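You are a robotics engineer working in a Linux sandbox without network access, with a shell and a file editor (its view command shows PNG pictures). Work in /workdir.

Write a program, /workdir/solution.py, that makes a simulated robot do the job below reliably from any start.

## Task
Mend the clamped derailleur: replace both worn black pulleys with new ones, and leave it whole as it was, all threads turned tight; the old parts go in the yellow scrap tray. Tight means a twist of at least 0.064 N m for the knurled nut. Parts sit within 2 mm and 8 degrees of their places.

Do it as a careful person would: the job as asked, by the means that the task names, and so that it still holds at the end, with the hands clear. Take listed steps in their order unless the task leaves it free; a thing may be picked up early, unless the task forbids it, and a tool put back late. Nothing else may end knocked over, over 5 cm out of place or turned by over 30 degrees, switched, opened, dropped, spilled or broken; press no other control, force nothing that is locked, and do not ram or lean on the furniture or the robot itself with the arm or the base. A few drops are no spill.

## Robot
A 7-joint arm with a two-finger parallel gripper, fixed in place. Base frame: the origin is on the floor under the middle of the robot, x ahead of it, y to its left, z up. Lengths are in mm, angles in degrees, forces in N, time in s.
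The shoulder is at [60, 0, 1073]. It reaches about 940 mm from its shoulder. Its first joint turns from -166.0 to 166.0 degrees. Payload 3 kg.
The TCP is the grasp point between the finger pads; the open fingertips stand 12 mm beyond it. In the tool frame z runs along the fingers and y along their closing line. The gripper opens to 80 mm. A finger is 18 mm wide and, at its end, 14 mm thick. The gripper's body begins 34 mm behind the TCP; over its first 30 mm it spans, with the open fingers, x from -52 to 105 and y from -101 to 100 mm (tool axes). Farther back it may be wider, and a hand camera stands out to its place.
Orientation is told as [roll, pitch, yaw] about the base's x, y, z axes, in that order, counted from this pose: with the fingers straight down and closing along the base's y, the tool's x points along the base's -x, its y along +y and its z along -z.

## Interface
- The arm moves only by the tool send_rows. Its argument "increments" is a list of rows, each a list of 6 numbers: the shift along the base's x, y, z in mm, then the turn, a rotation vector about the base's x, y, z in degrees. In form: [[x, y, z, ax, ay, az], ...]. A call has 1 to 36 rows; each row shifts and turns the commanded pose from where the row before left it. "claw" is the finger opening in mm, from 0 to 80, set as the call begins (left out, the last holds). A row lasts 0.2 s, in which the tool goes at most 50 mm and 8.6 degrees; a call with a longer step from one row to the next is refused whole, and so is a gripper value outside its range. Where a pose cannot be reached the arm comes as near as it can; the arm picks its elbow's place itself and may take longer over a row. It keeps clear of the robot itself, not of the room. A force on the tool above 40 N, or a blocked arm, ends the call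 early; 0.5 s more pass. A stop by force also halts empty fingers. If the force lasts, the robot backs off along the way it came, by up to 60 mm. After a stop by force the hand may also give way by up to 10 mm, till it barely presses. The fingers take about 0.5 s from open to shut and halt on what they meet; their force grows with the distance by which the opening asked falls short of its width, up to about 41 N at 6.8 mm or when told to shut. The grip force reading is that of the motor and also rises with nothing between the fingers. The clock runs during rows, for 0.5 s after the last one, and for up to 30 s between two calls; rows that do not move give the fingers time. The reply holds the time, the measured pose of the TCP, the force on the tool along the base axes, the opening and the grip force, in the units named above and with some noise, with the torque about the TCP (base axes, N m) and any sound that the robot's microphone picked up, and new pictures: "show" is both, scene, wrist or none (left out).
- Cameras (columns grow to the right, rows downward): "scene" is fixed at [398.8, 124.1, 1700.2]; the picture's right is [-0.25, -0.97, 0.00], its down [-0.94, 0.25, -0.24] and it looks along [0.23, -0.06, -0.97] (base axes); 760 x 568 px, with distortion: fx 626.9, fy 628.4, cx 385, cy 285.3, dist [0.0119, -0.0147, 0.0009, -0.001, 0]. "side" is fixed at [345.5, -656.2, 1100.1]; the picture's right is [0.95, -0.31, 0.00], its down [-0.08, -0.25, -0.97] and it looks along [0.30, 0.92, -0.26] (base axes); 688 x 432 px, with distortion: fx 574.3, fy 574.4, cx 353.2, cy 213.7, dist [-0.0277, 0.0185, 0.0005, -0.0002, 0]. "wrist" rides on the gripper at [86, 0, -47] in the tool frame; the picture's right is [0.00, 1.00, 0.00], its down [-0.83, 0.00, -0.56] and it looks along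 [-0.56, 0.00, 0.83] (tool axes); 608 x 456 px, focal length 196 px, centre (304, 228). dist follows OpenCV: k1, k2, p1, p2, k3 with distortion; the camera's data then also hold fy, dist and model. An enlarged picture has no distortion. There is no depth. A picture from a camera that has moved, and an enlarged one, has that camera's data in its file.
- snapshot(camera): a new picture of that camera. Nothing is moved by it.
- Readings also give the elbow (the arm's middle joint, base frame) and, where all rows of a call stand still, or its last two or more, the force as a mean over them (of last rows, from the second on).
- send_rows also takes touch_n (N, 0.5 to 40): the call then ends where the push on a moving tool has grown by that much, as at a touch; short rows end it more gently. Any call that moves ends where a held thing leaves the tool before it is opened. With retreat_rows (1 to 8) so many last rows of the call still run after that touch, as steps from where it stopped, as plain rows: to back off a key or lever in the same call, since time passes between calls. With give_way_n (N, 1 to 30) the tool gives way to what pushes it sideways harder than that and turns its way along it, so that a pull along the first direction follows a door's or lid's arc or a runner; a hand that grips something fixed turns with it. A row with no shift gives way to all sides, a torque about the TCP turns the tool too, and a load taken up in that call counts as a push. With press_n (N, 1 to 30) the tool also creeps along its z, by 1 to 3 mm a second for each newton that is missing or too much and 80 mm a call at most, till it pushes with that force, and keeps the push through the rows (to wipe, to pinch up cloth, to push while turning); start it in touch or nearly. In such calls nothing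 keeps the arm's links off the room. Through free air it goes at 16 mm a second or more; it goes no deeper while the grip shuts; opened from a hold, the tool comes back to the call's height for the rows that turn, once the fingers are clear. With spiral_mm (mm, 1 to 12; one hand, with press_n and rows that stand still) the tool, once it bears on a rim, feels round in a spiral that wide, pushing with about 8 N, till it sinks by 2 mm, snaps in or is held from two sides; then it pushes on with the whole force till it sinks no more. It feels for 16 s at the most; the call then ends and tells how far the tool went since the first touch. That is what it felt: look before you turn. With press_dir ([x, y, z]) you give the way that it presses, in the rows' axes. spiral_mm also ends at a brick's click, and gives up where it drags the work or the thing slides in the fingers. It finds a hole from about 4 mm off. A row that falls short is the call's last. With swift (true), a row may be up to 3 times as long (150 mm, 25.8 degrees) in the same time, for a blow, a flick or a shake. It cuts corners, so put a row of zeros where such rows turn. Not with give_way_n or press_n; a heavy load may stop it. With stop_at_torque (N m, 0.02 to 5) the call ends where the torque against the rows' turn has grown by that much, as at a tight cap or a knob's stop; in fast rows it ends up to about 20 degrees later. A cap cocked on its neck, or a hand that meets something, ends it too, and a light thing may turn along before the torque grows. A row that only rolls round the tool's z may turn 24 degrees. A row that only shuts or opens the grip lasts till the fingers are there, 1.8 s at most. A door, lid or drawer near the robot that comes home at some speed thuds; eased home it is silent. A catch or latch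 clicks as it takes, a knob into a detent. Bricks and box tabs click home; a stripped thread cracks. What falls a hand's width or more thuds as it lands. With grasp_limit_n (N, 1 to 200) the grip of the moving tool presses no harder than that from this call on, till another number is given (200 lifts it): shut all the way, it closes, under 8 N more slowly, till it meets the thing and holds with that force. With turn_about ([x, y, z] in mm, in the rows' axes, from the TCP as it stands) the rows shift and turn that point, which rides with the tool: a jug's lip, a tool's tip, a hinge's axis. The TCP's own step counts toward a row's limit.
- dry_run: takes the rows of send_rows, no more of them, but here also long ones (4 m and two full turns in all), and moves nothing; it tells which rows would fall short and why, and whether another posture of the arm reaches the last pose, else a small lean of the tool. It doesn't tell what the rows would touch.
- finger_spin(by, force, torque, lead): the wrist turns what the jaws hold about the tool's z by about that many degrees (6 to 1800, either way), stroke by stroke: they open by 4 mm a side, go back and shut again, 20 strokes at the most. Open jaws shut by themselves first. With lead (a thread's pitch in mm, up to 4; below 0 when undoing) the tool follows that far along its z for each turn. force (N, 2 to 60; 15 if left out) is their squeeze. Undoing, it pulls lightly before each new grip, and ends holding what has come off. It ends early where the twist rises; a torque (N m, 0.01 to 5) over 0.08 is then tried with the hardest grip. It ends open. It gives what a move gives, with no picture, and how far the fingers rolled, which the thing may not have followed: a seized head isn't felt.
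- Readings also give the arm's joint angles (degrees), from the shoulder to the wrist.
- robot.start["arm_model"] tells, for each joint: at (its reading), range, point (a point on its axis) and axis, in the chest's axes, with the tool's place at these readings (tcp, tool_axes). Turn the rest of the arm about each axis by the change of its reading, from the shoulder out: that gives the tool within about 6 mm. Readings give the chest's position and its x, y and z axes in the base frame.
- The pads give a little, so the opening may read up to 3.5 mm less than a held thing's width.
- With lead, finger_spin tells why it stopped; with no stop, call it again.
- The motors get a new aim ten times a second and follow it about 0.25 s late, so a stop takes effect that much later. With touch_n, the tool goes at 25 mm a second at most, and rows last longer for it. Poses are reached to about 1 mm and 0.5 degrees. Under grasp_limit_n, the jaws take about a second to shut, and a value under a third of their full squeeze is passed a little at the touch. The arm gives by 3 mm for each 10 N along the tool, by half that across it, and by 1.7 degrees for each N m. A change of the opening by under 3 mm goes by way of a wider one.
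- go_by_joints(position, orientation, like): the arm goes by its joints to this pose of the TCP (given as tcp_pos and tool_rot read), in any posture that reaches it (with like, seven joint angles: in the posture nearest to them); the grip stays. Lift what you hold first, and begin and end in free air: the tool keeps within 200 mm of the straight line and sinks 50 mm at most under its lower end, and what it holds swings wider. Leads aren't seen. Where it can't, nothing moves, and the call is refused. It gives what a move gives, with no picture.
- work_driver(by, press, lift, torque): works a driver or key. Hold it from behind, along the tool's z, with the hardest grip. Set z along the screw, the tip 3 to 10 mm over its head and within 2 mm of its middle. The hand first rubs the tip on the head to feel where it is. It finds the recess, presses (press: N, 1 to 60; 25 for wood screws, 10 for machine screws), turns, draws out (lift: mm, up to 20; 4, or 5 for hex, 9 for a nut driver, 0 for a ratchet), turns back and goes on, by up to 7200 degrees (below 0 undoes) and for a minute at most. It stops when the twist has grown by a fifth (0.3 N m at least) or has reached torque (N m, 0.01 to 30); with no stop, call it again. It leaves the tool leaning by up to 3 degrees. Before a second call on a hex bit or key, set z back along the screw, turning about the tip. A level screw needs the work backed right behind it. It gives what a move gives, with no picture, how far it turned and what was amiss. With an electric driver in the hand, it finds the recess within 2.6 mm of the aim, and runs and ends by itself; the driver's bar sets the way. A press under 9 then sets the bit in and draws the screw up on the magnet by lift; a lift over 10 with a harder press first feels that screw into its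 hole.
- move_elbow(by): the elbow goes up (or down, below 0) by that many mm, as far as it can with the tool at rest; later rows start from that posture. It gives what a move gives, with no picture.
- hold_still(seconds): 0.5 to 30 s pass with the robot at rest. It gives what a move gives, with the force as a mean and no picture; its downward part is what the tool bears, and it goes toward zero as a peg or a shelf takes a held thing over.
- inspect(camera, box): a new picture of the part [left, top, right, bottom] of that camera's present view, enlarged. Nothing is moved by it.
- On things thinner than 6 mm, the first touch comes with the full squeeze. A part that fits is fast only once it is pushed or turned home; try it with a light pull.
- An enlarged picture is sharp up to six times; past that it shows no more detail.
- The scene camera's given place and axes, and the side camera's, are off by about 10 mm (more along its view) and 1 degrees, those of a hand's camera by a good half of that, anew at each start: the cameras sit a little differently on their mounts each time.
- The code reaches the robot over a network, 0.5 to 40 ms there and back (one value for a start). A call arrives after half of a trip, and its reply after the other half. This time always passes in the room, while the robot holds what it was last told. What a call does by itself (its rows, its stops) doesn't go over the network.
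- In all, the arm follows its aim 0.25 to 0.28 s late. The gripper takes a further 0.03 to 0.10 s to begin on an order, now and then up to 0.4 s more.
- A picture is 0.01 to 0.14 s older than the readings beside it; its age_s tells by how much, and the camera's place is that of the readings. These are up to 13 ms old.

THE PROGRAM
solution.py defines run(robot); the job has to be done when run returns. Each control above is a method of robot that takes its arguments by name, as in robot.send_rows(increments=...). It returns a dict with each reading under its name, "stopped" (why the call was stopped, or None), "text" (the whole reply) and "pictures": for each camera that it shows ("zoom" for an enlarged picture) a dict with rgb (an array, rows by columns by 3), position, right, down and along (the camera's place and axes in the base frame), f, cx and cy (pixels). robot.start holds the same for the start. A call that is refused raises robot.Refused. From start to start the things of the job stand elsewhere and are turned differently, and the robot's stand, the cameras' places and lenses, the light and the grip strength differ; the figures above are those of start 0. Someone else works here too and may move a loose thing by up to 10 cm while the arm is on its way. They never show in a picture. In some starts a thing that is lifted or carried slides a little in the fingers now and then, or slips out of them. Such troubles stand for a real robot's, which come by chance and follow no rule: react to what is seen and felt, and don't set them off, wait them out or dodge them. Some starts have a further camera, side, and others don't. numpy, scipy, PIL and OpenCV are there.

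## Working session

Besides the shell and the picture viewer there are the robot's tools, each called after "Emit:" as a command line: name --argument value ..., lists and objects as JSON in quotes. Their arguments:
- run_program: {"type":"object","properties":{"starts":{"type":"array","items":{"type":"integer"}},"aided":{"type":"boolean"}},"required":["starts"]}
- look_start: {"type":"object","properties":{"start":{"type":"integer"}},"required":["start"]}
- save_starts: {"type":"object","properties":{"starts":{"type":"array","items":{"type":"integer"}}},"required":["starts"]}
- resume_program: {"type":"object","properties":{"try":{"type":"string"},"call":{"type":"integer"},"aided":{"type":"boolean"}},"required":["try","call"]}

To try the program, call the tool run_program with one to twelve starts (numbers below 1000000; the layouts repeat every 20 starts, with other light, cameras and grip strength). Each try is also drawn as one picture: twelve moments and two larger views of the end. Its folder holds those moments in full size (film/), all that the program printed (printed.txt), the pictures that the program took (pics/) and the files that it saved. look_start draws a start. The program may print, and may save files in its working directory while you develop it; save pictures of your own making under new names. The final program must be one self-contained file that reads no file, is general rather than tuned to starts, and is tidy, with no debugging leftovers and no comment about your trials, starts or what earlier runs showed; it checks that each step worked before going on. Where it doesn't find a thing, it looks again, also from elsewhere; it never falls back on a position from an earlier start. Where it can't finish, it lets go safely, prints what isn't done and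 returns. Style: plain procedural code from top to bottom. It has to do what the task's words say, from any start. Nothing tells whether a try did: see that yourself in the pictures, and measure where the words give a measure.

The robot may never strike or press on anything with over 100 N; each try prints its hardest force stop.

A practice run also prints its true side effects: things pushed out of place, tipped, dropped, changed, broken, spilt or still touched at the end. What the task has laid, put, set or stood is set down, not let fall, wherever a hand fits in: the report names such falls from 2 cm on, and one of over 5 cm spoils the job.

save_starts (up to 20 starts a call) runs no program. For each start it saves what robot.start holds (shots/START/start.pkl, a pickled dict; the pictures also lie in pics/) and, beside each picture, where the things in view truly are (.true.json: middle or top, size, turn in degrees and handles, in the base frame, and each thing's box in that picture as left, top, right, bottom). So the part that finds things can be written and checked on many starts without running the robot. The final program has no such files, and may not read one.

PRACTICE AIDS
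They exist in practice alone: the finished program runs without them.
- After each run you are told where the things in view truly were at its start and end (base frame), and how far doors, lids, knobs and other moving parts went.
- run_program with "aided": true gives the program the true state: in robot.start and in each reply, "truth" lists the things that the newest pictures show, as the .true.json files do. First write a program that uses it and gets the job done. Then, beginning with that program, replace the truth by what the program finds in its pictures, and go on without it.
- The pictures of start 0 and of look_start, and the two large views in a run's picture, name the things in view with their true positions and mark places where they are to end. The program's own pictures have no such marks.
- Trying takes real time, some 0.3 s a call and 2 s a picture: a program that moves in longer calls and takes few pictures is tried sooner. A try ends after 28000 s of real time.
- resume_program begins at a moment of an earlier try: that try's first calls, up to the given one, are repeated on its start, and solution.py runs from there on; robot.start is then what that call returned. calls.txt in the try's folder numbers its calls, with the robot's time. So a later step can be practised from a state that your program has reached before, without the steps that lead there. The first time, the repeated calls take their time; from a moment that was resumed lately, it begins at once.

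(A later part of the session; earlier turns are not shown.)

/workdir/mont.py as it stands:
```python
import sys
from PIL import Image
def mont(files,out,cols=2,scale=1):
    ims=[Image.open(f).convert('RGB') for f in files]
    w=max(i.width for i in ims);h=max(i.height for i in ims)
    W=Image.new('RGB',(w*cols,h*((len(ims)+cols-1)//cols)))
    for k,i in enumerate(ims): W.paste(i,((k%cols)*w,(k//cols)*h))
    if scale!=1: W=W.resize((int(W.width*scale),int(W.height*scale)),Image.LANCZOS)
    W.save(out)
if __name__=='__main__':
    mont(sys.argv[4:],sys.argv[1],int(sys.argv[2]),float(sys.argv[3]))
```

```bash
cd /workdir; d=$(ls -d runs/* | tail -1); cut -c1-190 $d/log.txt | head -23; grep -E '^(pull|lift)' $d/log.txt | cut -c1-150; grep -E '^s[0-9e]' $d/log.txt | grep -o "^s[0-9a-z]* \|('ed nut', \[66[0-9.]*, 13[^)]*)" | paste -s;  tail -12 $d/log.txt | cut -c1-200
```

```text
go 3.4 667.4 131.5 848.2 r 0.3 0.1 45.0 cmd 668.0 131.0 850.0 F -0.5 0.8 1.2 M -0.01 -0.04 -0.02 w 23.1 g 0.1
still 4.3 667.3 131.3 848.2 r 0.1 0.1 44.9 cmd 668.0 131.0 850.0 F 0.15 -0.04 -0.05 M 0.01 0.01 0.0 w 23.1 g 0.0
still 5.3 667.3 131.3 848.2 r 0.1 0.1 44.9 cmd 668.0 131.0 850.0 F -0.09 0.04 -0.14 M 0.0 -0.04 -0.05 w 23.1 g 0.2
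still 6.2 667.3 131.3 848.2 r 0.1 0.1 44.9 cmd 668.0 131.0 850.0 F 0.04 -0.13 0.16 M 0.0 0.02 0.0 w 23.1 g 0.1
hold 9.8 667.3 131.3 848.2 r 0.1 0.1 44.9 cmd 668.0 131.0 850.0 F -0.1 0.12 0.07 M 0.0 -0.05 0.0 w 23.1 g 0.1
x0.3 10.5 667.3 131.3 848.2 r 0.1 0.1 44.9 cmd 668.3 131.0 850.0 F -1.8 0.2 0.4 M 0.04 0.02 0.04 w 23.1 g 0.2
x0.3 11.2 668.2 131.3 849.3 r 0.1 0.1 44.9 cmd 668.6 131.0 850.0 F -0.5 0.5 -0.6 M 0.0 0.01 -0.01 w 23.1 g 0.0
x0.3 12.0 668.1 131.3 849.3 r 0.1 0.1 44.9 cmd 668.9 131.0 850.0 F 0.1 -0.2 -1.0 M -0.02 -0.01 -0.02 w 23.1 g 0.0
x0.3 12.7 668.1 131.3 849.3 r 0.1 0.1 44.9 cmd 669.2 131.0 850.0 F 0.3 0.6 -0.1 M -0.03 -0.01 -0.01 w 23.1 g 0.1
x-0.3 13.4 668.1 131.3 849.3 r 0.1 0.1 44.9 cmd 668.9 131.0 850.0 F 0.2 0.6 0.4 M 0.0 0.02 -0.01 w 23.1 g 0.1
x-0.3 14.2 667.3 131.5 849.3 r 0.1 0.1 44.9 cmd 668.6 131.0 850.0 F 0.2 0.0 0.7 M -0.04 -0.01 0.01 w 23.1 g 0.1
x-0.3 14.9 667.3 131.5 849.3 r 0.1 0.1 44.9 cmd 668.3 131.0 850.0 F 0.1 -0.8 0.5 M -0.01 0.03 0.05 w 23.1 g 0.1
x1.0 15.7 668.8 131.4 849.7 r 0.1 0.1 44.9 cmd 669.3 131.0 850.0 F 0.3 -0.1 -0.5 M 0.02 0.05 0.01 w 23.1 g 0.1
x-1.0 16.4 667.9 131.3 849.5 r 0.1 0.1 44.9 cmd 668.3 131.0 850.0 F 0.1 -0.5 -0.3 M -0.02 0.02 0.0 w 23.1 g 0.1
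x2.0 17.1 670.0 131.9 849.2 r 0.1 0.1 44.9 cmd 670.3 131.0 850.0 F -0.1 0.1 -0.4 M -0.01 -0.01 -0.02 w 23.1 g 0.0
x-2.0 17.9 667.5 132.4 849.2 r 0.1 0.1 44.9 cmd 668.3 131.0 850.0 F -0.4 0.9 -0.1 M -0.01 0.02 0.0 w 23.1 g 0.0
x5.0 18.6 672.3 132.3 849.6 r 0.1 0.1 44.9 cmd 673.3 131.0 850.0 F -0.2 0.3 0.0 M -0.01 -0.02 0.02 w 23.1 g 0.1
x-5.0 19.4 667.8 131.8 849.1 r 0.1 0.1 44.9 cmd 668.3 131.0 850.0 F -0.1 -0.5 -0.5 M 0.04 0.02 -0.04 w 23.1 g 0.0
still 20.5 668.0 131.8 849.3 r 0.1 0.1 44.9 cmd 668.3 131.0 850.0 F -0.06 0.27 0.15 M 0.01 -0.02 0.0 w 23.1 g 0.1
go 22.0 667.1 131.1 807.3 r 0.1 0.1 44.9 cmd 668.0 131.0 807.0 F -1.2 0.3 0.3 M -0.01 0.03 0.01 w 23.1 g 0.1
settle 23.7 668.1 130.8 805.4 r 0.1 0.1 44.9 cmd 669.1 130.8 806.1 F 0.1 0.4 0.0 M 0.0 0.0 -0.04 w 23.1 g 0.0
settle 24.7 668.0 131.0 807.0 r 0.1 0.1 44.9 cmd 669.0 131.0 807.2 F 0.0 0.7 -0.3 M -0.01 0.03 0.03 w 23.1 g 0.0
settle 25.6 668.0 131.0 806.9 r 0.1 0.1 44.9 cmd 669.0 131.0 806.7 F 0.4 -0.1 -0.2 M 0.0 -0.03 0.0 w 23.1 g 0.1
pull 29.5 667.8 131.6 805.8 r 0.1 0.0 135.1 cmd 669.0 131.0 809.9 F -2.59 0.68 -5.13 M 0.0 -0.06 0.05 w 13.9 g 24.1
pull 37.6 667.4 132.0 806.9 r 0.2 -0.1 135.4 cmd 669.0 131.0 810.1 F -3.48 1.4 -4.69 M 0.07 0.0 0.02 w 14.0 g 22.8
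pull 44.5 667.8 131.4 807.3 r 0.3 0.0 135.3 cmd 669.0 131.0 810.3 F -1.49 -2.05 -5.31 M -0.01 0.0 -0.01 w 14.0 g 23.2
pull 51.0 667.8 131.5 808.0 r 0.2 -0.2 135.1 cmd 669.0 131.0 810.5 F -2.26 0.4 -6.91 M -0.01 -0.02 -0.03 w 14.0 g 22.4
pull 58.2 668.0 131.6 808.3 r 0.1 -0.1 135.0 cmd 669.0 131.0 810.7 F -1.67 2.15 -6.34 M 0.0 -0.02 0.02 w 14.1 g 23.0
pull 65.4 667.6 131.8 807.8 r 0.1 -0.2 135.1 cmd 669.0 131.0 810.9 F -2.55 0.31 -5.39 M 0.02 -0.01 0.01 w 14.0 g 23.5
pull 71.9 667.5 131.8 808.8 r 0.3 0.0 134.9 cmd 669.0 131.0 811.1 F -2.05 1.04 -6.52 M 0.03 0.01 -0.01 w 14.3 g 21.8
pull 78.8 667.7 131.4 809.4 r 0.2 -0.2 135.3 cmd 669.0 131.0 811.3 F -1.85 1.76 -5.74 M 0.04 -0.01 -0.05 w 14.1 g 23.1
pull 85.7 667.0 132.1 809.4 r 0.0 -0.3 135.1 cmd 669.0 131.0 811.5 F -1.62 0.9 -9.38 M -0.03 0.05 0.01 w 14.1 g 22.4
pull 93.4 667.5 131.5 810.5 r 0.2 -0.1 135.1 cmd 669.0 131.0 811.7 F -2.35 0.2 -6.68 M 0.05 0.01 -0.02 w 14.2 g 23.4
pull 100.6 668.4 130.9 810.4 r 0.1 0.2 135.1 cmd 669.0 131.0 811.9 F 1.13 -0.5 -7.32 M 0.01 -0.03 0.0 w 14.2 g 23.6
pull 108.6 668.1 131.2 810.7 r 0.2 0.1 135.0 cmd 669.0 131.0 812.1 F 2.21 0.44 -7.44 M 0.03 -0.02 0.03 w 14.2 g 21.8
pull 115.6 667.8 131.4 811.1 r 0.1 0.0 134.8 cmd 669.0 131.0 812.3 F 1.73 0.23 -8.2 M -0.03 -0.04 0.03 w 14.0 g 23.0
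pull 123.2 667.6 131.6 812.4 r 0.1 0.0 135.0 cmd 669.0 131.0 812.5 F -2.09 1.01 -5.37 M 0.04 -0.01 0.06 w 13.8 g 23.8
pull 130.9 667.9 131.2 812.0 r -0.1 -0.2 134.9 cmd 669.0 131.0 812.7 F 0.88 0.38 -7.61 M 0.0 -0.01 0.02 w 14.1 g 23.5
pull 138.1 667.3 131.8 812.6 r 0.2 -0.1 134.8 cmd 669.0 131.0 812.9 F -2.15 1.02 -6.12 M 0.04 0.02 0.02 w 13.7 g 21.4
pull 145.4 667.8 131.5 813.3 r 0.2 -0.1 135.1 cmd 669.0 131.0 813.1 F -2.73 -0.97 -5.95 M -0.05 0.02 0.01 w 13.9 g 23.5
pull 152.3 667.8 131.6 813.7 r 0.1 -0.2 135.3 cmd 669.0 131.0 813.3 F -2.28 0.78 -4.24 M 0.0 -0.01 0.02 w 13.5 g 23.9
pull 159.0 667.4 131.8 813.5 r 0.1 0.0 135.3 cmd 669.0 131.0 813.5 F -2.28 3.73 -5.5 M 0.01 0.01 0.04 w 13.9 g 23.8
pull 165.5 667.5 131.7 814.1 r 0.3 0.0 135.1 cmd 669.0 131.0 813.7 F 0.73 3.77 -6.1 M 0.05 0.02 0.02 w 14.0 g 22.1
pull 171.8 667.6 131.6 814.8 r 0.0 0.0 135.4 cmd 669.0 131.0 813.9 F -0.69 2.95 -3.99 M 0.0 0.01 -0.01 w 14.0 g 24.0
pull 178.7 667.4 131.7 814.6 r 0.2 0.0 135.0 cmd 669.0 131.0 814.1 F -1.92 1.29 -6.41 M -0.02 0.01 0.05 w 13.8 g 23.6
pull 185.4 667.4 131.8 815.6 r 0.1 0.0 135.2 cmd 669.0 131.0 814.3 F -1.93 1.08 -6.76 M 0.03 0.02 -0.01 w 13.6 g 24.0
pull 192.3 667.3 131.8 815.4 r 0.3 -0.1 135.0 cmd 669.0 131.0 814.5 F 1.37 3.67 -6.21 M 0.03 -0.05 0.0 w 14.0 g 21.5
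pull 198.6 668.7 130.9 819.2 r -0.1 0.1 134.9 cmd 669.0 131.0 814.7 F 0.14 0.17 -0.09 M 0.02 -0.03 0.05 w 13.6 g 23.8
lift 200.2 668.5 131.3 828.7 r -0.1 0.1 135.0 cmd 669.0 131.0 824.7 F 0.03 0.11 -0.08 M 0.0 -0.02 0.0 w 13.6 g 24.3
settle 	settle 	settle 	s1 	('ed nut', [668.0, 131.0, 798.0], -16.0, 0)	s5 	('ed nut', [668.0, 131.0, 799.0], -15.0, 0)	s9 	('ed nut', [668.0, 131.0, 800.0], -14.0, 0)	s13 	('ed nut', [668.0, 131.0, 801.0], -14.0, 0)	s17 	('ed nut', [668.0, 131.0, 802.0], -15.0, 0)	s21 	('ed nut', [668.0, 131.0, 802.0], -14.0, 0)	s25 	('ed nut', [669.0, 131.0, 806.0], -14.0, 0)	send 	('ed nut', [669.0, 131.0, 815.0], -14.0, 0)
shut 189.6 668.5 132.0 815.2 r 0.1 0.0 45.1 cmd 669.0 131.0 811.3 F 0.29 1.74 0.12 M 0.05 0.0 0.03 w 14.0 g 21.9
turn 191.2 667.3 131.8 815.4 r 0.3 0.0 135.0 cmd 669.0 131.0 811.5 F -1.3 3.0 0.5 M 0.04 -0.01 0.02 w 14.0 g 22.2
pull 192.3 667.3 131.8 815.4 r 0.3 -0.1 135.0 cmd 669.0 131.0 814.5 F 1.37 3.67 -6.21 M 0.03 -0.05 0.0 w 14.0 g 21.5
unpull 193.0 667.3 131.8 815.4 r 0.3 -0.1 135.0 cmd 669.0 131.0 811.5 F -1.4 2.7 0.0 M -0.02 0.01 -0.02 w 14.0 g 22.0
back 195.0 668.0 130.4 816.5 r -0.1 0.1 44.6 cmd 669.0 131.0 811.5 F 0.2 -0.2 -0.4 M -0.01 0.01 -0.02 w 22.2 g 0.0
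shut 195.9 668.1 131.4 816.5 r -0.1 0.0 44.9 cmd 669.0 131.0 811.5 F -0.59 -0.1 1.42 M 0.01 0.03 0.03 w 13.6 g 24.2
turn 197.4 667.9 131.2 816.6 r -0.1 0.1 135.1 cmd 669.0 131.0 811.7 F 1.0 -0.1 2.2 M 0.0 0.01 0.02 w 13.6 g 24.2
pull 198.6 668.7 130.9 819.2 r -0.1 0.1 134.9 cmd 669.0 131.0 814.7 F 0.14 0.17 -0.09 M 0.02 -0.03 0.05 w 13.6 g 23.8
s25 [(' plate', [668.0, 95.0, 795.0], -90.0, 0), ('pulley', [536.0, -18.0, 762.0], -89.0, 0), ('pulley', [537.0, -94.0, 762.0], -89.0, 0), ('ed nut', [669.0, 131.0, 806.0], -14.0, 0), ('ed nut', [668.
lift 200.2 668.5 131.3 828.7 r -0.1 0.1 135.0 cmd 669.0 131.0 824.7 F 0.03 0.11 -0.08 M 0.0 -0.02 0.0 w 13.6 g 24.3
send [(' plate', [668.0, 95.0, 795.0], -90.0, 0), ('pulley', [536.0, -18.0, 762.0], -89.0, 0), ('pulley', [537.0, -94.0, 762.0], -89.0, 0), ('ed nut', [669.0, 131.0, 815.0], -14.0, 0), ('ed nut', [668
wend [(' plate', [668.0, 95.0, 795.0], -90.0, 0), ('pulley', [536.0, -18.0, 762.0], -89.0, 0), ('pulley', [537.0, -94.0, 762.0], -89.0, 0), ('ed nut', [669.0, 131.0, 815.0], -14.0, 0), ('ed nut', [668
```

```bash
cd /workdir; d=$(ls -d runs/* | tail -1); grep -E '^(shut|turn|pull|unpull|back)' $d/log.txt | awk '{printf "%s %s(%.1f) F%s | ", $1,$5,$5-$13,$17; if($1=="back")print ""}' | head -12; cd $d; python3 ../../mont.py /tmp/m.png 2 0.8 send.png wend.png
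```

```text
shut 805.5(-1.2) F-0.1 | turn 805.8(-1.1) F-0.6 | pull 805.8(-4.1) F-5.13 | unpull 805.8(-1.1) F0.4 | back 806.4(-0.5) F-0.9 | 
shut 806.6(-0.3) F0.41 | turn 806.8(-0.3) F1.8 | pull 806.9(-3.2) F-4.69 | unpull 806.9(-0.2) F2.4 | back 807.2(0.1) F0.3 | 
shut 807.1(0.0) F0.07 | turn 807.3(0.0) F0.7 | pull 807.3(-3.0) F-5.31 | unpull 807.3(0.0) F-0.2 | back 807.5(0.2) F0.3 | 
shut 807.7(0.4) F0.2 | turn 808.0(0.5) F1.5 | pull 808.0(-2.5) F-6.91 | unpull 808.0(0.5) F0.1 | back 808.3(0.8) F-0.1 | 
shut 808.0(0.5) F0.25 | turn 808.3(0.6) F0.5 | pull 808.3(-2.4) F-6.34 | unpull 808.3(0.6) F0.0 | back 807.3(-0.4) F-0.7 | 
shut 807.7(0.0) F0.04 | turn 807.8(-0.1) F0.3 | pull 807.8(-3.1) F-5.39 | unpull 807.8(-0.1) F-0.6 | back 808.9(1.0) F0.8 | 
shut 808.7(0.8) F-0.07 | turn 808.7(0.6) F0.4 | pull 808.8(-2.3) F-6.52 | unpull 808.7(0.6) F0.8 | back 809.4(1.3) F0.5 | 
shut 809.2(1.1) F0.18 | turn 809.4(1.1) F0.9 | pull 809.4(-1.9) F-5.74 | unpull 809.4(1.1) F0.1 | back 808.6(0.3) F0.8 | 
shut 809.1(0.8) F0.06 | turn 809.3(0.8) F-0.8 | pull 809.4(-2.1) F-9.38 | unpull 809.3(0.8) F-3.8 | back 809.9(1.4) F-0.9 | 
shut 810.0(1.5) F0.19 | turn 810.5(1.8) F1.3 | pull 810.5(-1.2) F-6.68 | unpull 810.5(1.8) F0.3 | back 810.7(2.0) F0.2 | 
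shut 810.2(1.5) F0.27 | turn 810.4(1.5) F-0.1 | pull 810.4(-1.5) F-7.32 | unpull 810.4(1.5) F0.5 | back 810.6(1.7) F0.3 | 
shut 810.4(1.5) F0.16 | turn 810.6(1.5) F-0.6 | pull 810.7(-1.4) F-7.44 | unpull 810.6(1.5) F-0.7 | back 810.9(1.8) F0.8 | 
```

View /tmp/m.png

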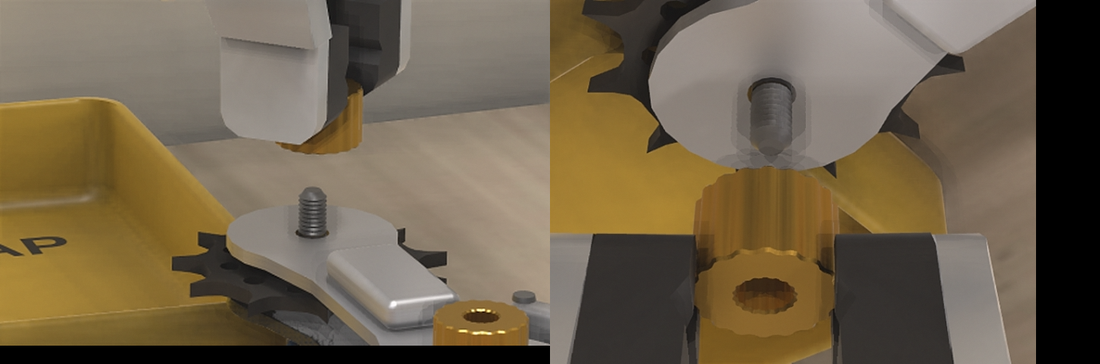

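```bash
cd /workdir; cat > devlib.py <<'E'
import numpy as np, pickle, builtins
from scipy.spatial.transform import Rotation as Ro
from PIL import Image
cur={}
def print(*a):
    with open('log.txt','a') as f: builtins.print(*a,file=f)
Z=[0]*6
def init(robot):
    cur.update(robot=robot,r=robot.start)
def short(r,tag=''):
    extra=[l for l in r['text'].split('\n') if l.split(':')[0] not in ('clock','tcp_pos','tool_rot','ft_force','moment','grip_width','grip_force','joint angles','elbow','chest position','chest axes',"joints allow a turn about the tool's z of",'mean force','stops so far')]
    print(tag,r['clock'],*r['tcp_pos'],'r',*r['tool_rot'],'F',*r.get('mean force',r['ft_force']),'M',*r['moment'],'w',r['grip_width'],'g',r['grip_force'],'j7',r['joint angles'][6],*extra)
def P(): return np.array(cur['r']['tcp_pos'],float)
def RR(): return Ro.from_euler('xyz',cur['r']['tool_rot'],degrees=True)
def rows(rs,tag='rows',**k):
    r=cur['robot'].send_rows(increments=[list(map(float,x)) for x in rs],**k)
    cur['r']=r; short(r,tag); return r
def go(p,yaw=None,step=35,tag='go',tilt=0,pre=0,post=0,**k):
    y0=cur.get('yaw',0.)
    if yaw is None: yaw=y0
    R=Ro.from_euler('z',yaw,degrees=True)*Ro.from_euler('y',tilt,degrees=True)
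    d=np.array(p)-P(); R0=RR()
    Rm=Ro.from_euler('z',y0,degrees=True).inv()*R0
    Rt=Ro.from_euler('y',tilt,degrees=True)
    w=(Rt*Rm.inv()).as_rotvec()
    n=int(max(np.linalg.norm(d)/step,(abs(yaw-y0)+np.degrees(np.linalg.norm(w)))/8.4))+1
    Rs=[Ro.from_euler('z',y0+(yaw-y0)*i/n,degrees=True)*Ro.from_rotvec(w*i/n)*Rm for i in range(n+1)]
    rs=[Z]*pre+[list(d/n)+list(np.degrees((Rs[i+1]*Rs[i].inv()).as_rotvec())) for i in range(n)]+[Z]*post
    cur['yaw']=yaw
    for i in range(0,len(rs),36): r=rows(rs[i:i+36],tag,**k)
    return r
def settle(p,tol=.35,n=4):
    for i in range(n):
        if np.linalg.norm((np.array(p)-P())*[1,1,.5])<tol: break
        go(p,tag='settle')
def proj(c,Q):
    v=np.array(Q)-c['position']; z=v@c['along']
    return c['cx']+c['f']*(v@c['right'])/z, c['cy']+c['f']*(v@c['down'])/z, z
def wristcam():
    R=RR().as_matrix()@np.diag([-1,1,-1.])
    return dict(position=P()+R@[86,0,-47],right=R@[0,1,0],down=R@[-.828,0,-.561],along=R@[-.561,0,.828],f=195.55,cx=304,cy=228)
def zoom(name,Q,half,cam='wrist'):
    robot=cur['robot']
    c=wristcam() if cam=='wrist' else robot.start['pictures'].get(cam) or robot.snapshot(camera=cam)['pictures'][cam]
    if half is None:
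        r=robot.snapshot(camera=cam); zz=r['pictures'][cam]
    else:
        u,v,z=proj(c,Q); h=half*c['f']/z
        r=robot.inspect(camera=cam,box=[int(max(0,u-h)),int(max(0,v-h*.75)),int(min(u+h,2*c['cx'])),int(min(v+h*.75,2*c['cy']))])
        zz=r['pictures']['zoom']
    Image.fromarray(zz['rgb']).save(name+'.png')
    pickle.dump(dict(pic=zz,r={k:v for k,v in cur['r'].items() if k!='pictures'},truth=r.get('truth')),open(name+'.pkl','wb'))
    if 'truth' in r:
        cur['truth']=r['truth']
        print('  pic',name,*[(t['name'][:3],*[int(x) for x in t['centre']],int(t['yaw']),t['tilt']) for t in r['truth'] if 'centre' in t and any(s in t['name'] for s in('nut','cage','pulley','tray'))])
    return zz
def roll(a,dz=0,n=None):
    n=n or int(np.ceil(abs(a)/24))
    cur['yaw']+=a
    return [[0,0,dz/n,0,0,a/n]]*n
E
cat > body.py <<'E'
def things(name,tr): return [np.array(t.get('centre') or t['top']) for t in tr if t['name']==name]
def unscrew(N,h,tag):
    go([*N[:2],835],h+45,claw=21)
    go([*N[:2],807],step=10,touch_n=6)
    settle([*N[:2],806.7])
    for i in range(34):
        if i<20:
            rows([Z]+roll(90,.2),'turn',claw=0)
            pull=0
        else:
            z0=P()[2]
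            r=rows([Z]+roll(90,3.2)+[Z,Z],'turnpull',claw=0); pull=3
            if r['tcp_pos'][2]-z0>1.8 and r['mean force'][2]>-1.5: break
        if i==0: tgt=np.array([*P()[:2],806.7])
        e=np.array([0,0,806.7+.2*(i+1)-P()[2]-pull])
        rows([Z,list(e)+[0,0,0]]+roll(-90),'back',claw=21)
    print('strokes',i+1)
    go(P()+[0,0,15],step=8,tag='lift')
    zoom(tag,P()-[0,0,12],25)
def putdown(xy,z,yaw,op,tag,safe=835):
    go([*P()[:2],max(safe,P()[2])])
    go([*xy,safe],yaw)
    go([*xy,z+8])
    r=go([*xy,z-6],step=2,touch_n=2.5,tag='touch')
    rows([Z],'open',claw=op)
    zoom(tag+'_down',P()-[0,0,12],50)
    go([*xy,P()[2]+30])
    zoom(tag+'_above',P()-[0,0,42],60)
    go([*xy,safe])
def run(robot):
    init(robot)
    tr=robot.start['truth']
    pl=[t for t in tr if t['name']=='cage plate'][0]; C=np.array(pl['centre']); h=pl['yaw']+90
    ex=np.array([np.cos(np.radians(h)),np.sin(np.radians(h)),0]); ey=np.array([-ex[1],ex[0],0])
    C=np.mean(things('knurled nut',tr),0); A=C+36*ey; B=C-36*ey
    def at(x,y,z): return np.array([*(C+x*ex+y*ey)[:2],z])
    go(at(-120,0,1000),h); zoom('high',None,None); zoom('highz',at(-30,0,760),260)
    for k,(x,y,z,yaw,tilt) in enumerate([(30,0,880,0,0),(0,0,840,0,0),(0,0,850,-80,0),(0,30,870,-80,0),(0,0,850,80,0),(0,-40,870,80,0),(0,0,850,170,0),(0,0,850,45,20),(0,0,870,45,-15)]):
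        go(at(x,y,z),h+yaw,tilt=tilt,post=1); zoom(f'cal{k}',C,65)
    go(at(0,0,860),h); zoom('hand0',P()+[0,0,30],150,'side')
    go(at(0,0,860),h+90); zoom('hand90',P()+[0,0,30],150,'side')
    park=[at(-150,25,0),at(-150,-15,0),at(-230,5,0)]
    unscrew(A,h,'nutA'); putdown(park[0][:2],754,h+90,24,'nutA')
    unscrew(B,h,'nutB'); putdown(park[1][:2],754,h+90,24,'nutB')
    go(at(0,0,835),h+90,claw=26); zoom('plate_on',C,60)
    go(at(0,0,806),step=10,touch_n=6); settle(at(0,0,805.8)); rows([Z],'shut',claw=0); zoom('plate_grip',C,60)
    go(at(0,0,825),step=3,tag='lift'); zoom('plate_held',P()-[0,0,12],60); zoom('plate_held_s',P()-[0,0,12],60,'side')
    putdown(park[2][:2],755,h+90,26,'plate')
    tray=[t for t in tr if t['name']=='yellow scrap tray' and 'top' in t][0]; T=np.array(tray['top']); ty=tray['yaw']+90
    tl=np.array([np.cos(np.radians(ty)),np.sin(np.radians(ty)),0])
    for k,S in enumerate([A,B]):
        go([*S[:2],835],h+90,claw=60); zoom(f'black{k}',[*S[:2],790],45)
        go([*S[:2],796],step=10,touch_n=6); settle([*S[:2],795.3]); rows([Z],'shut',claw=0); zoom(f'black{k}_grip',[*S[:2],790],45)
        go([*S[:2],820],step=3,tag='lift'); zoom(f'black{k}_held',P()-[0,0,9],45)
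        q=T+tl*(27 if k==0 else -27)
        yaws=[y for y in np.arange(ty-315,ty+400,90)]; yaw=min(yaws,key=lambda y:abs(y-(h+(90 if k==0 else 90))))
        putdown(q[:2],T[2]+13,yaw,cur['r']['grip_width']+6,f'black{k}',safe=850)
    go(at(-60,-100,900),h); zoom('board',None,None)
    reds=sorted(things('new red pulley',cur['truth']),key=lambda p:-p@ey)
    for k,(Q,S) in enumerate(zip(reds,[A,B])):
        yaw=h+(90 if k==0 else -90)
        go([*Q[:2],860],yaw,claw=62); go([*Q[:2],800]); zoom(f'red{k}',Q,45)
        go([*Q[:2],771],step=10,touch_n=6); settle([*Q[:2],770.3]); rows([Z],'shut',claw=0); zoom(f'red{k}_grip',Q,45)
        go([*Q[:2],790],step=4,tag='lift'); zoom(f'red{k}_held',P()-[0,0,9],45)
        go([*Q[:2],850]); go([*S[:2],850],h+(90 if k==0 else -90)); go([*S[:2],817]); settle([*S[:2],816]); zoom(f'red{k}_over',P()-[0,0,9],45)
        go([*S[:2],792],step=2,touch_n=4,tag='insert')
        rows([Z]*2,'press',press_n=6,spiral_mm=3)
        rows([Z],'open',claw=60); go([*S[:2],835]); zoom(f'red{k}_on',[*S[:2],790],45)
    go([*park[2][:2],835],h+90,claw=26); go([*park[2][:2],790]); zoom('plate_parked',[*park[2][:2],742],65)
    Q=things('cage plate',cur['truth'])[0]
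    go([*Q[:2],756],step=10,touch_n=6); settle([*Q[:2],754.8]); rows([Z],'shut',claw=0)
    go([*Q[:2],835]); go(at(0,0,835)); go(at(0,0,818)); settle(at(0,0,817)); zoom('plate_over',P()-[0,0,12],60)
    go(at(0,0,803),step=2,touch_n=4,tag='insert')
    rows([Z]*2,'press',press_n=6,spiral_mm=3)
    rows([Z],'open',claw=26); go(at(0,0,835)); zoom('plate_back',C,60)
    go([*park[0][:2],835],h+135,claw=26); go([*park[0][:2],780]); zoom('nut_parked',[*park[0][:2],745],35)
    Q=min(things('knurled nut',cur['truth']),key=lambda p:np.linalg.norm(p[:2]-park[0][:2]))
    go([*Q[:2],755],step=10,touch_n=6); settle([*Q[:2],753.7]); rows([Z],'shut',claw=0)
    go([*Q[:2],835]); go([*A[:2],835]); go([*A[:2],818]); settle([*A[:2],817]); zoom('nut_over',P()-[0,0,12],25)
    go([*A[:2],806],step=2,touch_n=3,tag='insert'); zoom('nut_touch',P()-[0,0,12],25)
E
cat devlib.py body.py > solution.py
```

```text
(no output)
```

Emit:
run_program --starts '[0,13]' --aided true

```text
start 0: the program ran to its end; ended at 426 s after 300 calls; force stops 0; side effects: mech nut is still touched; picture: runs/006_start0/film.png
truly, at the start (base frame, mm): cage plate middle [668.0, 95.0, 795.0], turned -90.0 degrees; new red pulley middle [536.0, -18.0, 762.0], turned -89.0 degrees; new red pulley middle [537.0, -94.0, 762.0], turned -89.0 degrees; knurled nut middle [668.0, 131.0, 798.0], turned -90.0 degrees; knurled nut middle [668.0, 59.0, 798.0], turned -90.0 degrees; worn black pulley middle [668.0, 131.0, 787.0], turned -90.0 degrees; worn black pulley middle [668.0, 59.0, 787.0], turned -90.0 degrees; yellow scrap tray top [639.0, 225.0, 747.0], turned -5.0 degrees; yellow scrap tray middle [639.0, 226.0, 756.0], turned -5.0 degrees
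truly, at the end (base frame, mm): cage plate middle [668.0, 95.0, 795.0], turned -90.0 degrees; new red pulley middle [668.0, 131.0, 787.0], turned -89.0 degrees; new red pulley middle [668.0, 59.0, 787.0], turned -89.0 degrees; knurled nut middle [572.0, 84.0, 745.0], turned -125.0 degrees; knurled nut middle [671.0, 128.0, 808.0], turned -44.0 degrees; worn black pulley middle [639.0, 251.0, 750.0], turned -52.0 degrees; worn black pulley middle [637.0, 199.0, 752.0], turned -51.0 degrees; yellow scrap tray top [639.0, 225.0, 747.0], turned -5.0 degrees; yellow scrap tray middle [639.0, 225.0, 756.0], turned -5.0 degrees; peg board middle [586.0, -56.0, 751.0], turned -89.0 degrees; leaflet middle [946.0, 48.0, 873.0], turned -91.0 degrees; shiny eighteen-tooth sprocket middle [656.0, -190.0, 785.0], turned -90.0 degrees; shiny twenty-five-tooth sprocket middle [705.0, -190.0, 799.0], turned -90.0 degrees; shiny fourteen-tooth sprocket middle [608.0, -190.0, 777.0], turned -90.0 degrees; slotted block middle [703.0, -190.0, 751.0], turned -90.0 degrees; shiny twenty-two-tooth sprocket middle [753.0, -190.0, 793.0], turned -90.0 degrees

start 13: the program ran to its end; ended at 426 s after 297 calls; force stops 0; side effects: mech nut is still touched; picture: runs/006_start13/film.png
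truly, at the start (base frame, mm): cage plate middle [618.0, 295.0, 795.0], turned -90.0 degrees; new red pulley middle [620.0, 190.0, 762.0], turned -89.0 degrees; new red pulley middle [621.0, 114.0, 762.0], turned -89.0 degrees; knurled nut middle [618.0, 331.0, 798.0], turned -90.0 degrees; knurled nut middle [618.0, 259.0, 798.0], turned -90.0 degrees; worn black pulley middle [618.0, 331.0, 787.0], turned -90.0 degrees; worn black pulley middle [618.0, 259.0, 787.0], turned -90.0 degrees; yellow scrap tray top [658.0, 450.0, 744.0], turned -90.0 degrees
truly, at the end (base frame, mm): cage plate middle [431.0, 299.0, 744.0], turned -90.0 degrees; new red pulley middle [618.0, 332.0, 787.0], turned -90.0 degrees; new red pulley middle [618.0, 259.0, 787.0], turned -79.0 degrees; knurled nut middle [618.0, 331.0, 803.0], turned -123.0 degrees; knurled nut middle [468.0, 282.0, 745.0], turned -122.0 degrees; worn black pulley middle [685.0, 450.0, 748.0], turned -135.0 degrees; worn black pulley middle [629.0, 450.0, 748.0], turned -135.0 degrees; yellow scrap tray top [657.0, 451.0, 744.0], turned -90.0 degrees; yellow scrap tray middle [657.0, 451.0, 753.0], turned -90.0 degrees; peg board middle [670.0, 153.0, 751.0], turned -89.0 degrees; leaflet middle [906.0, 294.0, 873.0], turned -93.0 degrees; shiny eighteen-tooth sprocket middle [606.0, 10.0, 785.0], turned -90.0 degrees; shiny twenty-five-tooth sprocket middle [655.0, 10.0, 799.0], turned -90.0 degrees; shiny fourteen-tooth sprocket middle [558.0, 10.0, 777.0], turned -90.0 degrees; slotted block middle [653.0, 10.0, 751.0], turned -90.0 degrees; shiny twenty-two-tooth sprocket middle [702.0, 10.0, 793.0], turned -90.0 degrees
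```

```bash
cd /workdir; ls runs
```

```text
002_start0
003_start0
004_start0
005_start0
006_start0
006_start13
```

```bash
cd /workdir/runs; stat -c '%y %n' 006_start*/high.png 006_start*/nut_touch.png 006_start*/film.png; for d in 006_start0 006_start13; do echo == $d; grep -E '^(strokes|touch|insert|press|shut|open|  pic (plate|nut))|stopped' $d/log.txt | sed -E "s/\('(new|wor|yel)'[^)]*\)//g; s/ M [-0-9. ]* w/ w/; s/ j7 [-0-9.]*//; s/the commanded pose is now the measured one//; s/ +/ /g" | cut -c1-215; done
```

```text
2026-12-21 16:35:05.794432210 +0000 006_start0/high.png
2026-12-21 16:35:05.394432196 +0000 006_start13/high.png
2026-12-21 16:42:40.106447868 +0000 006_start0/nut_touch.png
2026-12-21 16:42:19.222447148 +0000 006_start13/nut_touch.png
1970-01-01 00:00:00.000000000 +0000 006_start0/film.png
1970-01-01 00:00:00.000000000 +0000 006_start13/film.png
== 006_start0
strokes 24
 pic nutA ('cag', 668, 95, 795, -90, 0) ('knu', 668, 130, 821, -80, 0) ('knu', 668, 59, 798, -90, 0) 
touch 137.2 519.1 120.7 753.3 r -0.1 -0.1 90.0 F -0.7 0.1 0.0 w 13.9 g 41.0 stopped in row 7: the force on the tool changed by as much as was asked; the commanded pose now lies on the row's line, as far along as the
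open 138.2 519.1 120.7 753.2 r -0.1 -0.1 90.0 F -0.18 0.08 -0.06 w 24.1 g 0.2
 pic nutA_down ('cag', 668, 95, 795, -90, 0) ('knu', 519, 121, 745, -125, 0) ('knu', 668, 59, 798, -90, 0) 
 pic nutA_above ('cag', 668, 95, 795, -90, 0) ('knu', 519, 121, 745, -125, 0) ('knu', 668, 59, 798, -90, 0) 
strokes 24
 pic nutB ('cag', 668, 95, 795, -90, 0) ('knu', 519, 121, 745, -125, 0) ('knu', 669, 58, 821, -75, 0) 
touch 247.6 517.2 81.2 753.3 r 0.2 0.0 89.9 F -0.8 0.2 2.5 w 14.1 g 41.1 stopped in row 6: the force on the tool changed by as much as was asked; the commanded pose now lies on the row's line, as far along as the to
open 248.6 517.2 81.2 753.3 r 0.2 0.0 89.9 F 0.44 -0.12 -0.13 w 24.2 g 0.1
 pic nutB_down ('cag', 668, 95, 795, -90, 0) ('knu', 519, 121, 745, -125, 0) ('knu', 517, 80, 745, -120, 0) 
 pic nutB_above ('cag', 668, 95, 795, -90, 0) ('knu', 519, 121, 745, -125, 0) ('knu', 517, 80, 745, -120, 0) 
 pic plate_on ('cag', 668, 95, 795, -90, 0) ('knu', 572, 84, 745, -125, 0) ('knu', 517, 80, 745, -120, 0) 
shut 258.4 667.7 94.3 806.2 r 0.3 -0.5 89.7 F 0.35 0.23 0.12 w 12.6 g 41.5
 pic plate_grip ('cag', 668, 95, 795, -90, 0) ('knu', 572, 84, 745, -125, 0) ('knu', 517, 80, 745, -120, 0) 
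 pic plate_held ('cag', 668, 96, 813, -90, 1) ('knu', 572, 84, 745, -125, 0) ('knu', 517, 80, 745, -120, 0) 
 pic plate_held_s ('cag', 668, 96, 813, -90, 1) ('knu', 572, 84, 745, -125, 0) ('knu', 517, 80, 745, -120, 0) 
touch 266.8 437.7 100.0 755.6 r 0.0 0.0 89.7 F 0.3 0.1 0.7 w 12.6 g 41.1 stopped in row 6: the force on the tool changed by as much as was asked; the commanded pose now lies on the row's line, as far along as the to
open 267.7 437.7 100.0 755.6 r 0.0 0.0 89.7 F 0.03 -0.05 0.13 w 25.5 g 0.1
 pic plate_down ('cag', 438, 101, 744, -90, 0) ('knu', 572, 84, 745, -125, 0) ('knu', 517, 80, 745, -120, 0) 
 pic plate_above ('cag', 438, 101, 744, -90, 0) ('knu', 572, 84, 745, -125, 0) ('knu', 517, 80, 745, -120, 0) 
shut 278.6 667.6 131.9 795.2 r 0.0 -0.1 90.2 F -0.14 0.04 0.0 w 47.6 g 41.1
touch 286.7 641.2 252.0 759.2 r 0.1 0.0 130.1 F 0.2 0.0 -0.3 w 47.6 g 41.8 stopped in row 7: the force on the tool changed by as much as was asked; the commanded pose now lies on the row's line, as far along as the 
open 288.0 641.2 251.9 759.2 r 0.2 0.0 130.1 F 0.0 0.1 0.39 w 53.9 g 0.1
shut 298.1 667.9 59.2 795.3 r 0.3 -0.1 90.1 F 0.0 0.02 -0.36 w 47.8 g 41.3
touch 306.3 636.5 198.9 761.4 r -0.2 0.0 130.1 F 0.0 1.3 0.9 w 47.8 g 40.9 stopped in row 6: the force on the tool changed by as much as was asked; the commanded pose now lies on the row's line, as far along as the 
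open 307.2 636.6 198.8 761.6 r -0.2 0.0 130.1 F -0.31 0.26 1.28 w 54.0 g 0.1
shut 323.9 536.5 -17.2 770.4 r 0.3 0.1 90.0 F 0.17 0.17 0.02 w 47.5 g 40.6
insert 335.5 668.0 131.3 804.0 r -0.1 0.1 90.2 F -0.3 0.7 -0.7 w 47.5 g 41.1 stopped in row 8: the force on the tool changed by as much as was asked; the commanded pose now lies on the row's line, as far along as th
press 343.2 668.0 131.3 794.9 r 0.4 0.2 90.2 F -1.01 0.46 4.68 w 47.5 g 41.1 the tool went since the first touch: [-0.1, 0.0, 0.0] stopped in row 2: it sank and bears again, or is held from two sides; 
open 344.9 668.1 131.4 793.8 r 0.4 0.2 90.2 F 0.12 -0.04 0.06 w 59.8 g 0.0
shut 358.0 537.0 -94.0 770.1 r -0.2 -0.1 -90.2 F 0.12 -0.07 -0.06 w 48.0 g 41.4
insert 370.1 668.3 59.5 794.4 r 0.0 0.0 -90.3 F -0.1 0.0 0.5 w 48.0 g 41.3 stopped in row 12: the force on the tool changed by as much as was asked; the commanded pose now lies on the row's line, as far along as the
press 376.2 667.7 59.6 794.4 r 0.4 0.1 -90.1 F -0.42 0.93 5.6 w 48.0 g 40.9 the tool went since the first touch: [-0.7, 0.0, 0.0] stopped in row 2: it sank and bears again, or is held from two sides; 
open 377.6 667.7 59.6 794.4 r 0.4 0.1 -90.1 F 0.3 0.19 0.18 w 59.7 g 0.0
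 pic plate_parked ('cag', 438, 101, 744, -90, 0) ('knu', 572, 84, 745, -125, 0) ('knu', 517, 80, 745, -120, 0) 
shut 390.9 437.2 100.9 755.0 r 0.0 -0.1 89.9 F 0.1 -0.59 1.87 w 12.9 g 40.7
 pic plate_over ('cag', 668, 95, 806, -90, 0) ('knu', 572, 84, 745, -125, 0) ('knu', 517, 80, 745, -120, 0) 
insert 400.0 668.1 95.6 807.4 r 0.1 -0.1 90.4 F -0.3 0.4 -0.7 w 12.9 g 41.3 stopped in row 7: the force on the tool changed by as much as was asked; the commanded pose now lies on the row's line, as far along as the
press 406.2 667.5 94.7 805.6 r -0.4 -0.1 90.0 F -0.53 -0.21 5.32 w 12.9 g 41.1 the tool went since the first touch: [-0.5, -0.6, 0.1] stopped in row 2: it sank and bears again, or is held from two sides; 
open 407.2 667.4 94.7 805.5 r -0.4 -0.1 90.0 F -0.08 -0.18 0.16 w 25.7 g 0.1
 pic plate_back ('cag', 668, 95, 795, -90, 0) ('knu', 572, 84, 745, -125, 0) ('knu', 517, 80, 745, -120, 0) 
 pic nut_parked ('cag', 668, 95, 795, -90, 0) ('knu', 572, 84, 745, -125, 0) ('knu', 517, 80, 745, -120, 0) 
go 414.9 516.8 93.1 762.3 r 0.0 0.1 135.0 F -0.3 -0.3 0.2 w 25.7 g 0.9 stopped in row 5: the force on the tool changed by as much as was asked; the commanded pose now lies on the row's line, as far along as the tool
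shut 418.9 516.6 79.1 753.7 r 0.3 -0.4 135.0 F -0.25 -0.11 0.64 w 9.6 g 41.6
 pic nut_over ('cag', 668, 95, 795, -90, 0) ('knu', 572, 84, 745, -125, 0) ('knu', 670, 128, 811, -44, 90) 
insert 425.5 668.3 130.4 814.4 r 0.0 0.1 135.0 F -0.4 -0.1 0.0 w 9.6 g 40.9 stopped in row 3: the force on the tool changed by as much as was asked; the commanded pose now lies on the row's line, as far along as the
 pic nut_touch ('cag', 668, 95, 795, -90, 0) ('knu', 572, 84, 745, -125, 0) ('knu', 671, 128, 808, -44, 90) 
== 006_start13
strokes 24
 pic nutA ('cag', 618, 295, 795, -90, 0) ('knu', 617, 331, 821, -77, 0) ('knu', 618, 259, 798, -90, 0) 
touch 137.6 468.6 319.2 753.1 r 0.0 -0.1 89.7 F -0.2 0.4 -0.6 w 13.8 g 42.9 stopped in row 7: the force on the tool changed by as much as was asked; the commanded pose now lies on the row's line, as far along as the
open 138.5 468.6 319.2 753.1 r 0.0 -0.1 89.7 F -0.07 -0.19 -0.08 w 24.0 g 0.0
 pic nutA_down ('cag', 618, 295, 795, -90, 0) ('knu', 469, 320, 745, -123, 0) ('knu', 618, 259, 798, -90, 0) 
 pic nutA_above ('cag', 618, 295, 795, -90, 0) ('knu', 469, 320, 745, -123, 0) ('knu', 618, 259, 798, -90, 0) 
strokes 24
 pic nutB ('cag', 618, 295, 795, -90, 0) ('knu', 469, 320, 745, -123, 0) ('knu', 618, 259, 820, -77, 0) 
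touch 246.9 468.4 281.5 753.6 r 0.3 0.0 90.0 F -0.6 0.3 0.7 w 14.1 g 43.4 stopped in row 7: the force on the tool changed by as much as was asked; the commanded pose now lies on the row's line, as far along as the t
open 247.8 468.3 281.4 753.5 r 0.0 0.0 90.0 F -0.13 0.24 0.09 w 24.0 g 0.0
 pic nutB_down ('cag', 618, 295, 795, -90, 0) ('knu', 469, 320, 745, -123, 0) ('knu', 468, 282, 745, -122, 0) 
 pic nutB_above ('cag', 618, 295, 795, -90, 0) ('knu', 469, 320, 745, -123, 0) ('knu', 468, 282, 745, -122, 0) 
 pic plate_on ('cag', 618, 295, 795, -90, 0) ('knu', 469, 320, 745, -123, 0) ('knu', 468, 282, 745, -122, 0) 
shut 255.1 617.9 294.7 805.6 r 0.0 0.0 90.0 F 0.11 -0.35 -0.42 w 12.8 g 42.8
 pic plate_grip ('cag', 618, 295, 795, -90, 0) ('knu', 469, 320, 745, -123, 0) ('knu', 468, 282, 745, -122, 0) 
 pic plate_held ('cag', 617, 295, 814, -90, 0) ('knu', 469, 320, 745, -123, 0) ('knu', 468, 282, 745, -122, 0) 
 pic plate_held_s ('cag', 617, 295, 814, -90, 0) ('knu', 469, 320, 745, -123, 0) ('knu', 468, 282, 745, -122, 0) 
touch 263.6 388.1 300.3 755.2 r 0.0 0.0 90.0 F -0.3 -0.6 3.0 w 12.8 g 43.2 stopped in row 7: the force on the tool changed by as much as was asked; the commanded pose now lies on the row's line, as far along as the 
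open 264.5 388.1 300.3 755.2 r 0.0 0.0 90.0 F 0.13 0.02 0.24 w 25.8 g 0.0
 pic plate_down ('cag', 388, 301, 744, -90, 0) ('knu', 469, 320, 745, -123, 0) ('knu', 468, 282, 745, -122, 0) 
 pic plate_above ('cag', 388, 301, 744, -90, 0) ('knu', 469, 320, 745, -123, 0) ('knu', 468, 282, 745, -122, 0) 
shut 275.4 618.0 331.4 796.0 r 0.0 0.0 90.0 F 0.01 0.09 0.02 w 47.8 g 43.5
touch 283.9 685.5 450.4 757.6 r -0.2 -0.2 44.9 F -0.3 0.0 -0.6 w 47.8 g 43.2 stopped in row 7: the force on the tool changed by as much as was asked; the commanded pose now lies on the row's line, as far along as th
open 285.1 685.5 450.4 757.5 r -0.2 -0.2 44.9 F 0.03 -0.06 0.15 w 53.9 g 0.1
shut 294.3 618.1 259.0 795.4 r -0.2 -0.3 90.0 F 0.04 0.02 0.17 w 47.9 g 42.6
touch 302.4 631.1 449.2 757.0 r 0.2 0.1 44.9 F 0.4 0.1 -0.3 w 47.9 g 43.6 stopped in row 6: the force on the tool changed by as much as was asked; the commanded pose now lies on the row's line, as far along as the t
open 303.4 631.1 449.1 756.9 r 0.2 0.1 44.9 F -0.29 0.16 0.11 w 54.1 g 0.0
shut 317.9 619.7 189.3 770.6 r 0.0 0.0 90.1 F 0.02 -0.17 0.26 w 47.8 g 42.7
insert 329.5 618.2 330.8 795.0 r 0.1 -0.1 90.3 F 0.0 1.0 1.5 w 47.8 g 42.6 stopped in row 12: the force on the tool changed by as much as was asked; the commanded pose now lies on the row's line, as far along as the
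press 333.7 617.6 330.2 795.0 r -0.4 -0.3 90.4 F -1.06 -0.38 5.33 w 47.8 g 43.2 the tool went since the first touch: [-0.8, -0.6, 0.0] stopped in row 2: it sank and bears again, or is held from two sides; 
open 334.6 617.5 330.1 794.9 r -0.4 -0.3 90.4 F 0.22 0.34 0.04 w 59.5 g 0.1
shut 348.1 621.3 114.3 770.3 r 0.1 0.0 -90.0 F 0.23 -0.05 -0.05 w 47.4 g 43.5
insert 359.9 618.2 259.5 794.8 r 0.1 0.1 -90.0 F -0.2 -0.2 0.7 w 47.4 g 42.9 stopped in row 13: the force on the tool changed by as much as was asked; the commanded pose now lies on the row's line, as far along as t
press 368.7 617.8 259.9 794.7 r -0.3 -0.1 -89.8 F 0.09 -0.21 5.76 w 47.4 g 43.0 the tool went since the first touch: [-0.4, 0.4, 0.0] stopped in row 2: it sank and bears again, or is held from two sides; 
open 369.7 617.8 260.0 794.7 r -0.3 -0.1 -89.8 F 0.0 -0.22 0.22 w 59.7 g 0.0
 pic plate_parked ('cag', 388, 301, 744, -90, 0) ('knu', 469, 320, 745, -123, 0) ('knu', 468, 282, 745, -122, 0) 
shut 382.5 387.7 301.6 755.3 r -0.4 0.0 90.0 F 0.16 -0.07 0.25 w 12.7 g 43.1
go 385.5 573.4 295.6 833.4 r 0.4 0.2 90.0 F 1.5 -2.0 -2.9 w 0.0 g 32.9 stopped in row 7: the held thing left the tool; 
 pic plate_over ('cag', 431, 299, 744, -90, 0) ('knu', 469, 320, 745, -123, 0) ('knu', 468, 282, 745, -122, 0) 
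insert 391.5 617.4 295.0 802.1 r 0.0 0.1 90.1 F -0.8 -0.5 0.3 w 0.0 g 33.3
press 409.0 613.3 294.2 794.8 r -0.5 -0.1 89.2 F 0.01 0.0 5.79 w 0.0 g 33.9 the tool went since the first touch: [-4.0, -0.9, 0.0]
open 410.3 613.3 294.1 794.7 r -0.5 -0.1 89.2 F 0.2 0.32 0.45 w 25.9 g 0.1
 pic plate_back ('cag', 431, 299, 744, -90, 0) ('knu', 469, 320, 745, -123, 0) ('knu', 468, 282, 745, -122, 0) 
 pic nut_parked ('cag', 431, 299, 744, -90, 0) ('knu', 469, 320, 745, -123, 0) ('knu', 468, 282, 745, -122, 0) 
shut 418.2 468.8 320.4 754.4 r -0.2 -0.2 135.1 F -0.26 0.17 -0.22 w 13.9 g 42.8
 pic nut_over ('cag', 431, 299, 744, -90, 0) ('knu', 618, 330, 808, -124, 1) ('knu', 468, 282, 745, -122, 0) 
insert 426.4 618.1 331.0 811.5 r 0.2 -0.1 135.0 F -0.1 -0.6 1.1 w 13.9 g 43.2 stopped in row 5: the force on the tool changed by as much as was asked; the commanded pose now lies on the row's line, as far along as t
 pic nut_touch ('cag', 431, 299, 744, -90, 0) ('knu', 618, 331, 803, -123, 0) ('knu', 468, 282, 745, -122, 0) 
```

```bash
cd /workdir/runs/006_start0; python3 ../../mont.py /tmp/m.png 3 0.8 cal0.png cal1.png cal2.png cal3.png cal4.png cal5.png cal6.png cal7.png cal8.png;  python3 ../../mont.py /tmp/m2.png 2 0.9 hand0.png hand90.png high.png highz.png
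```

```text
(no output)
```

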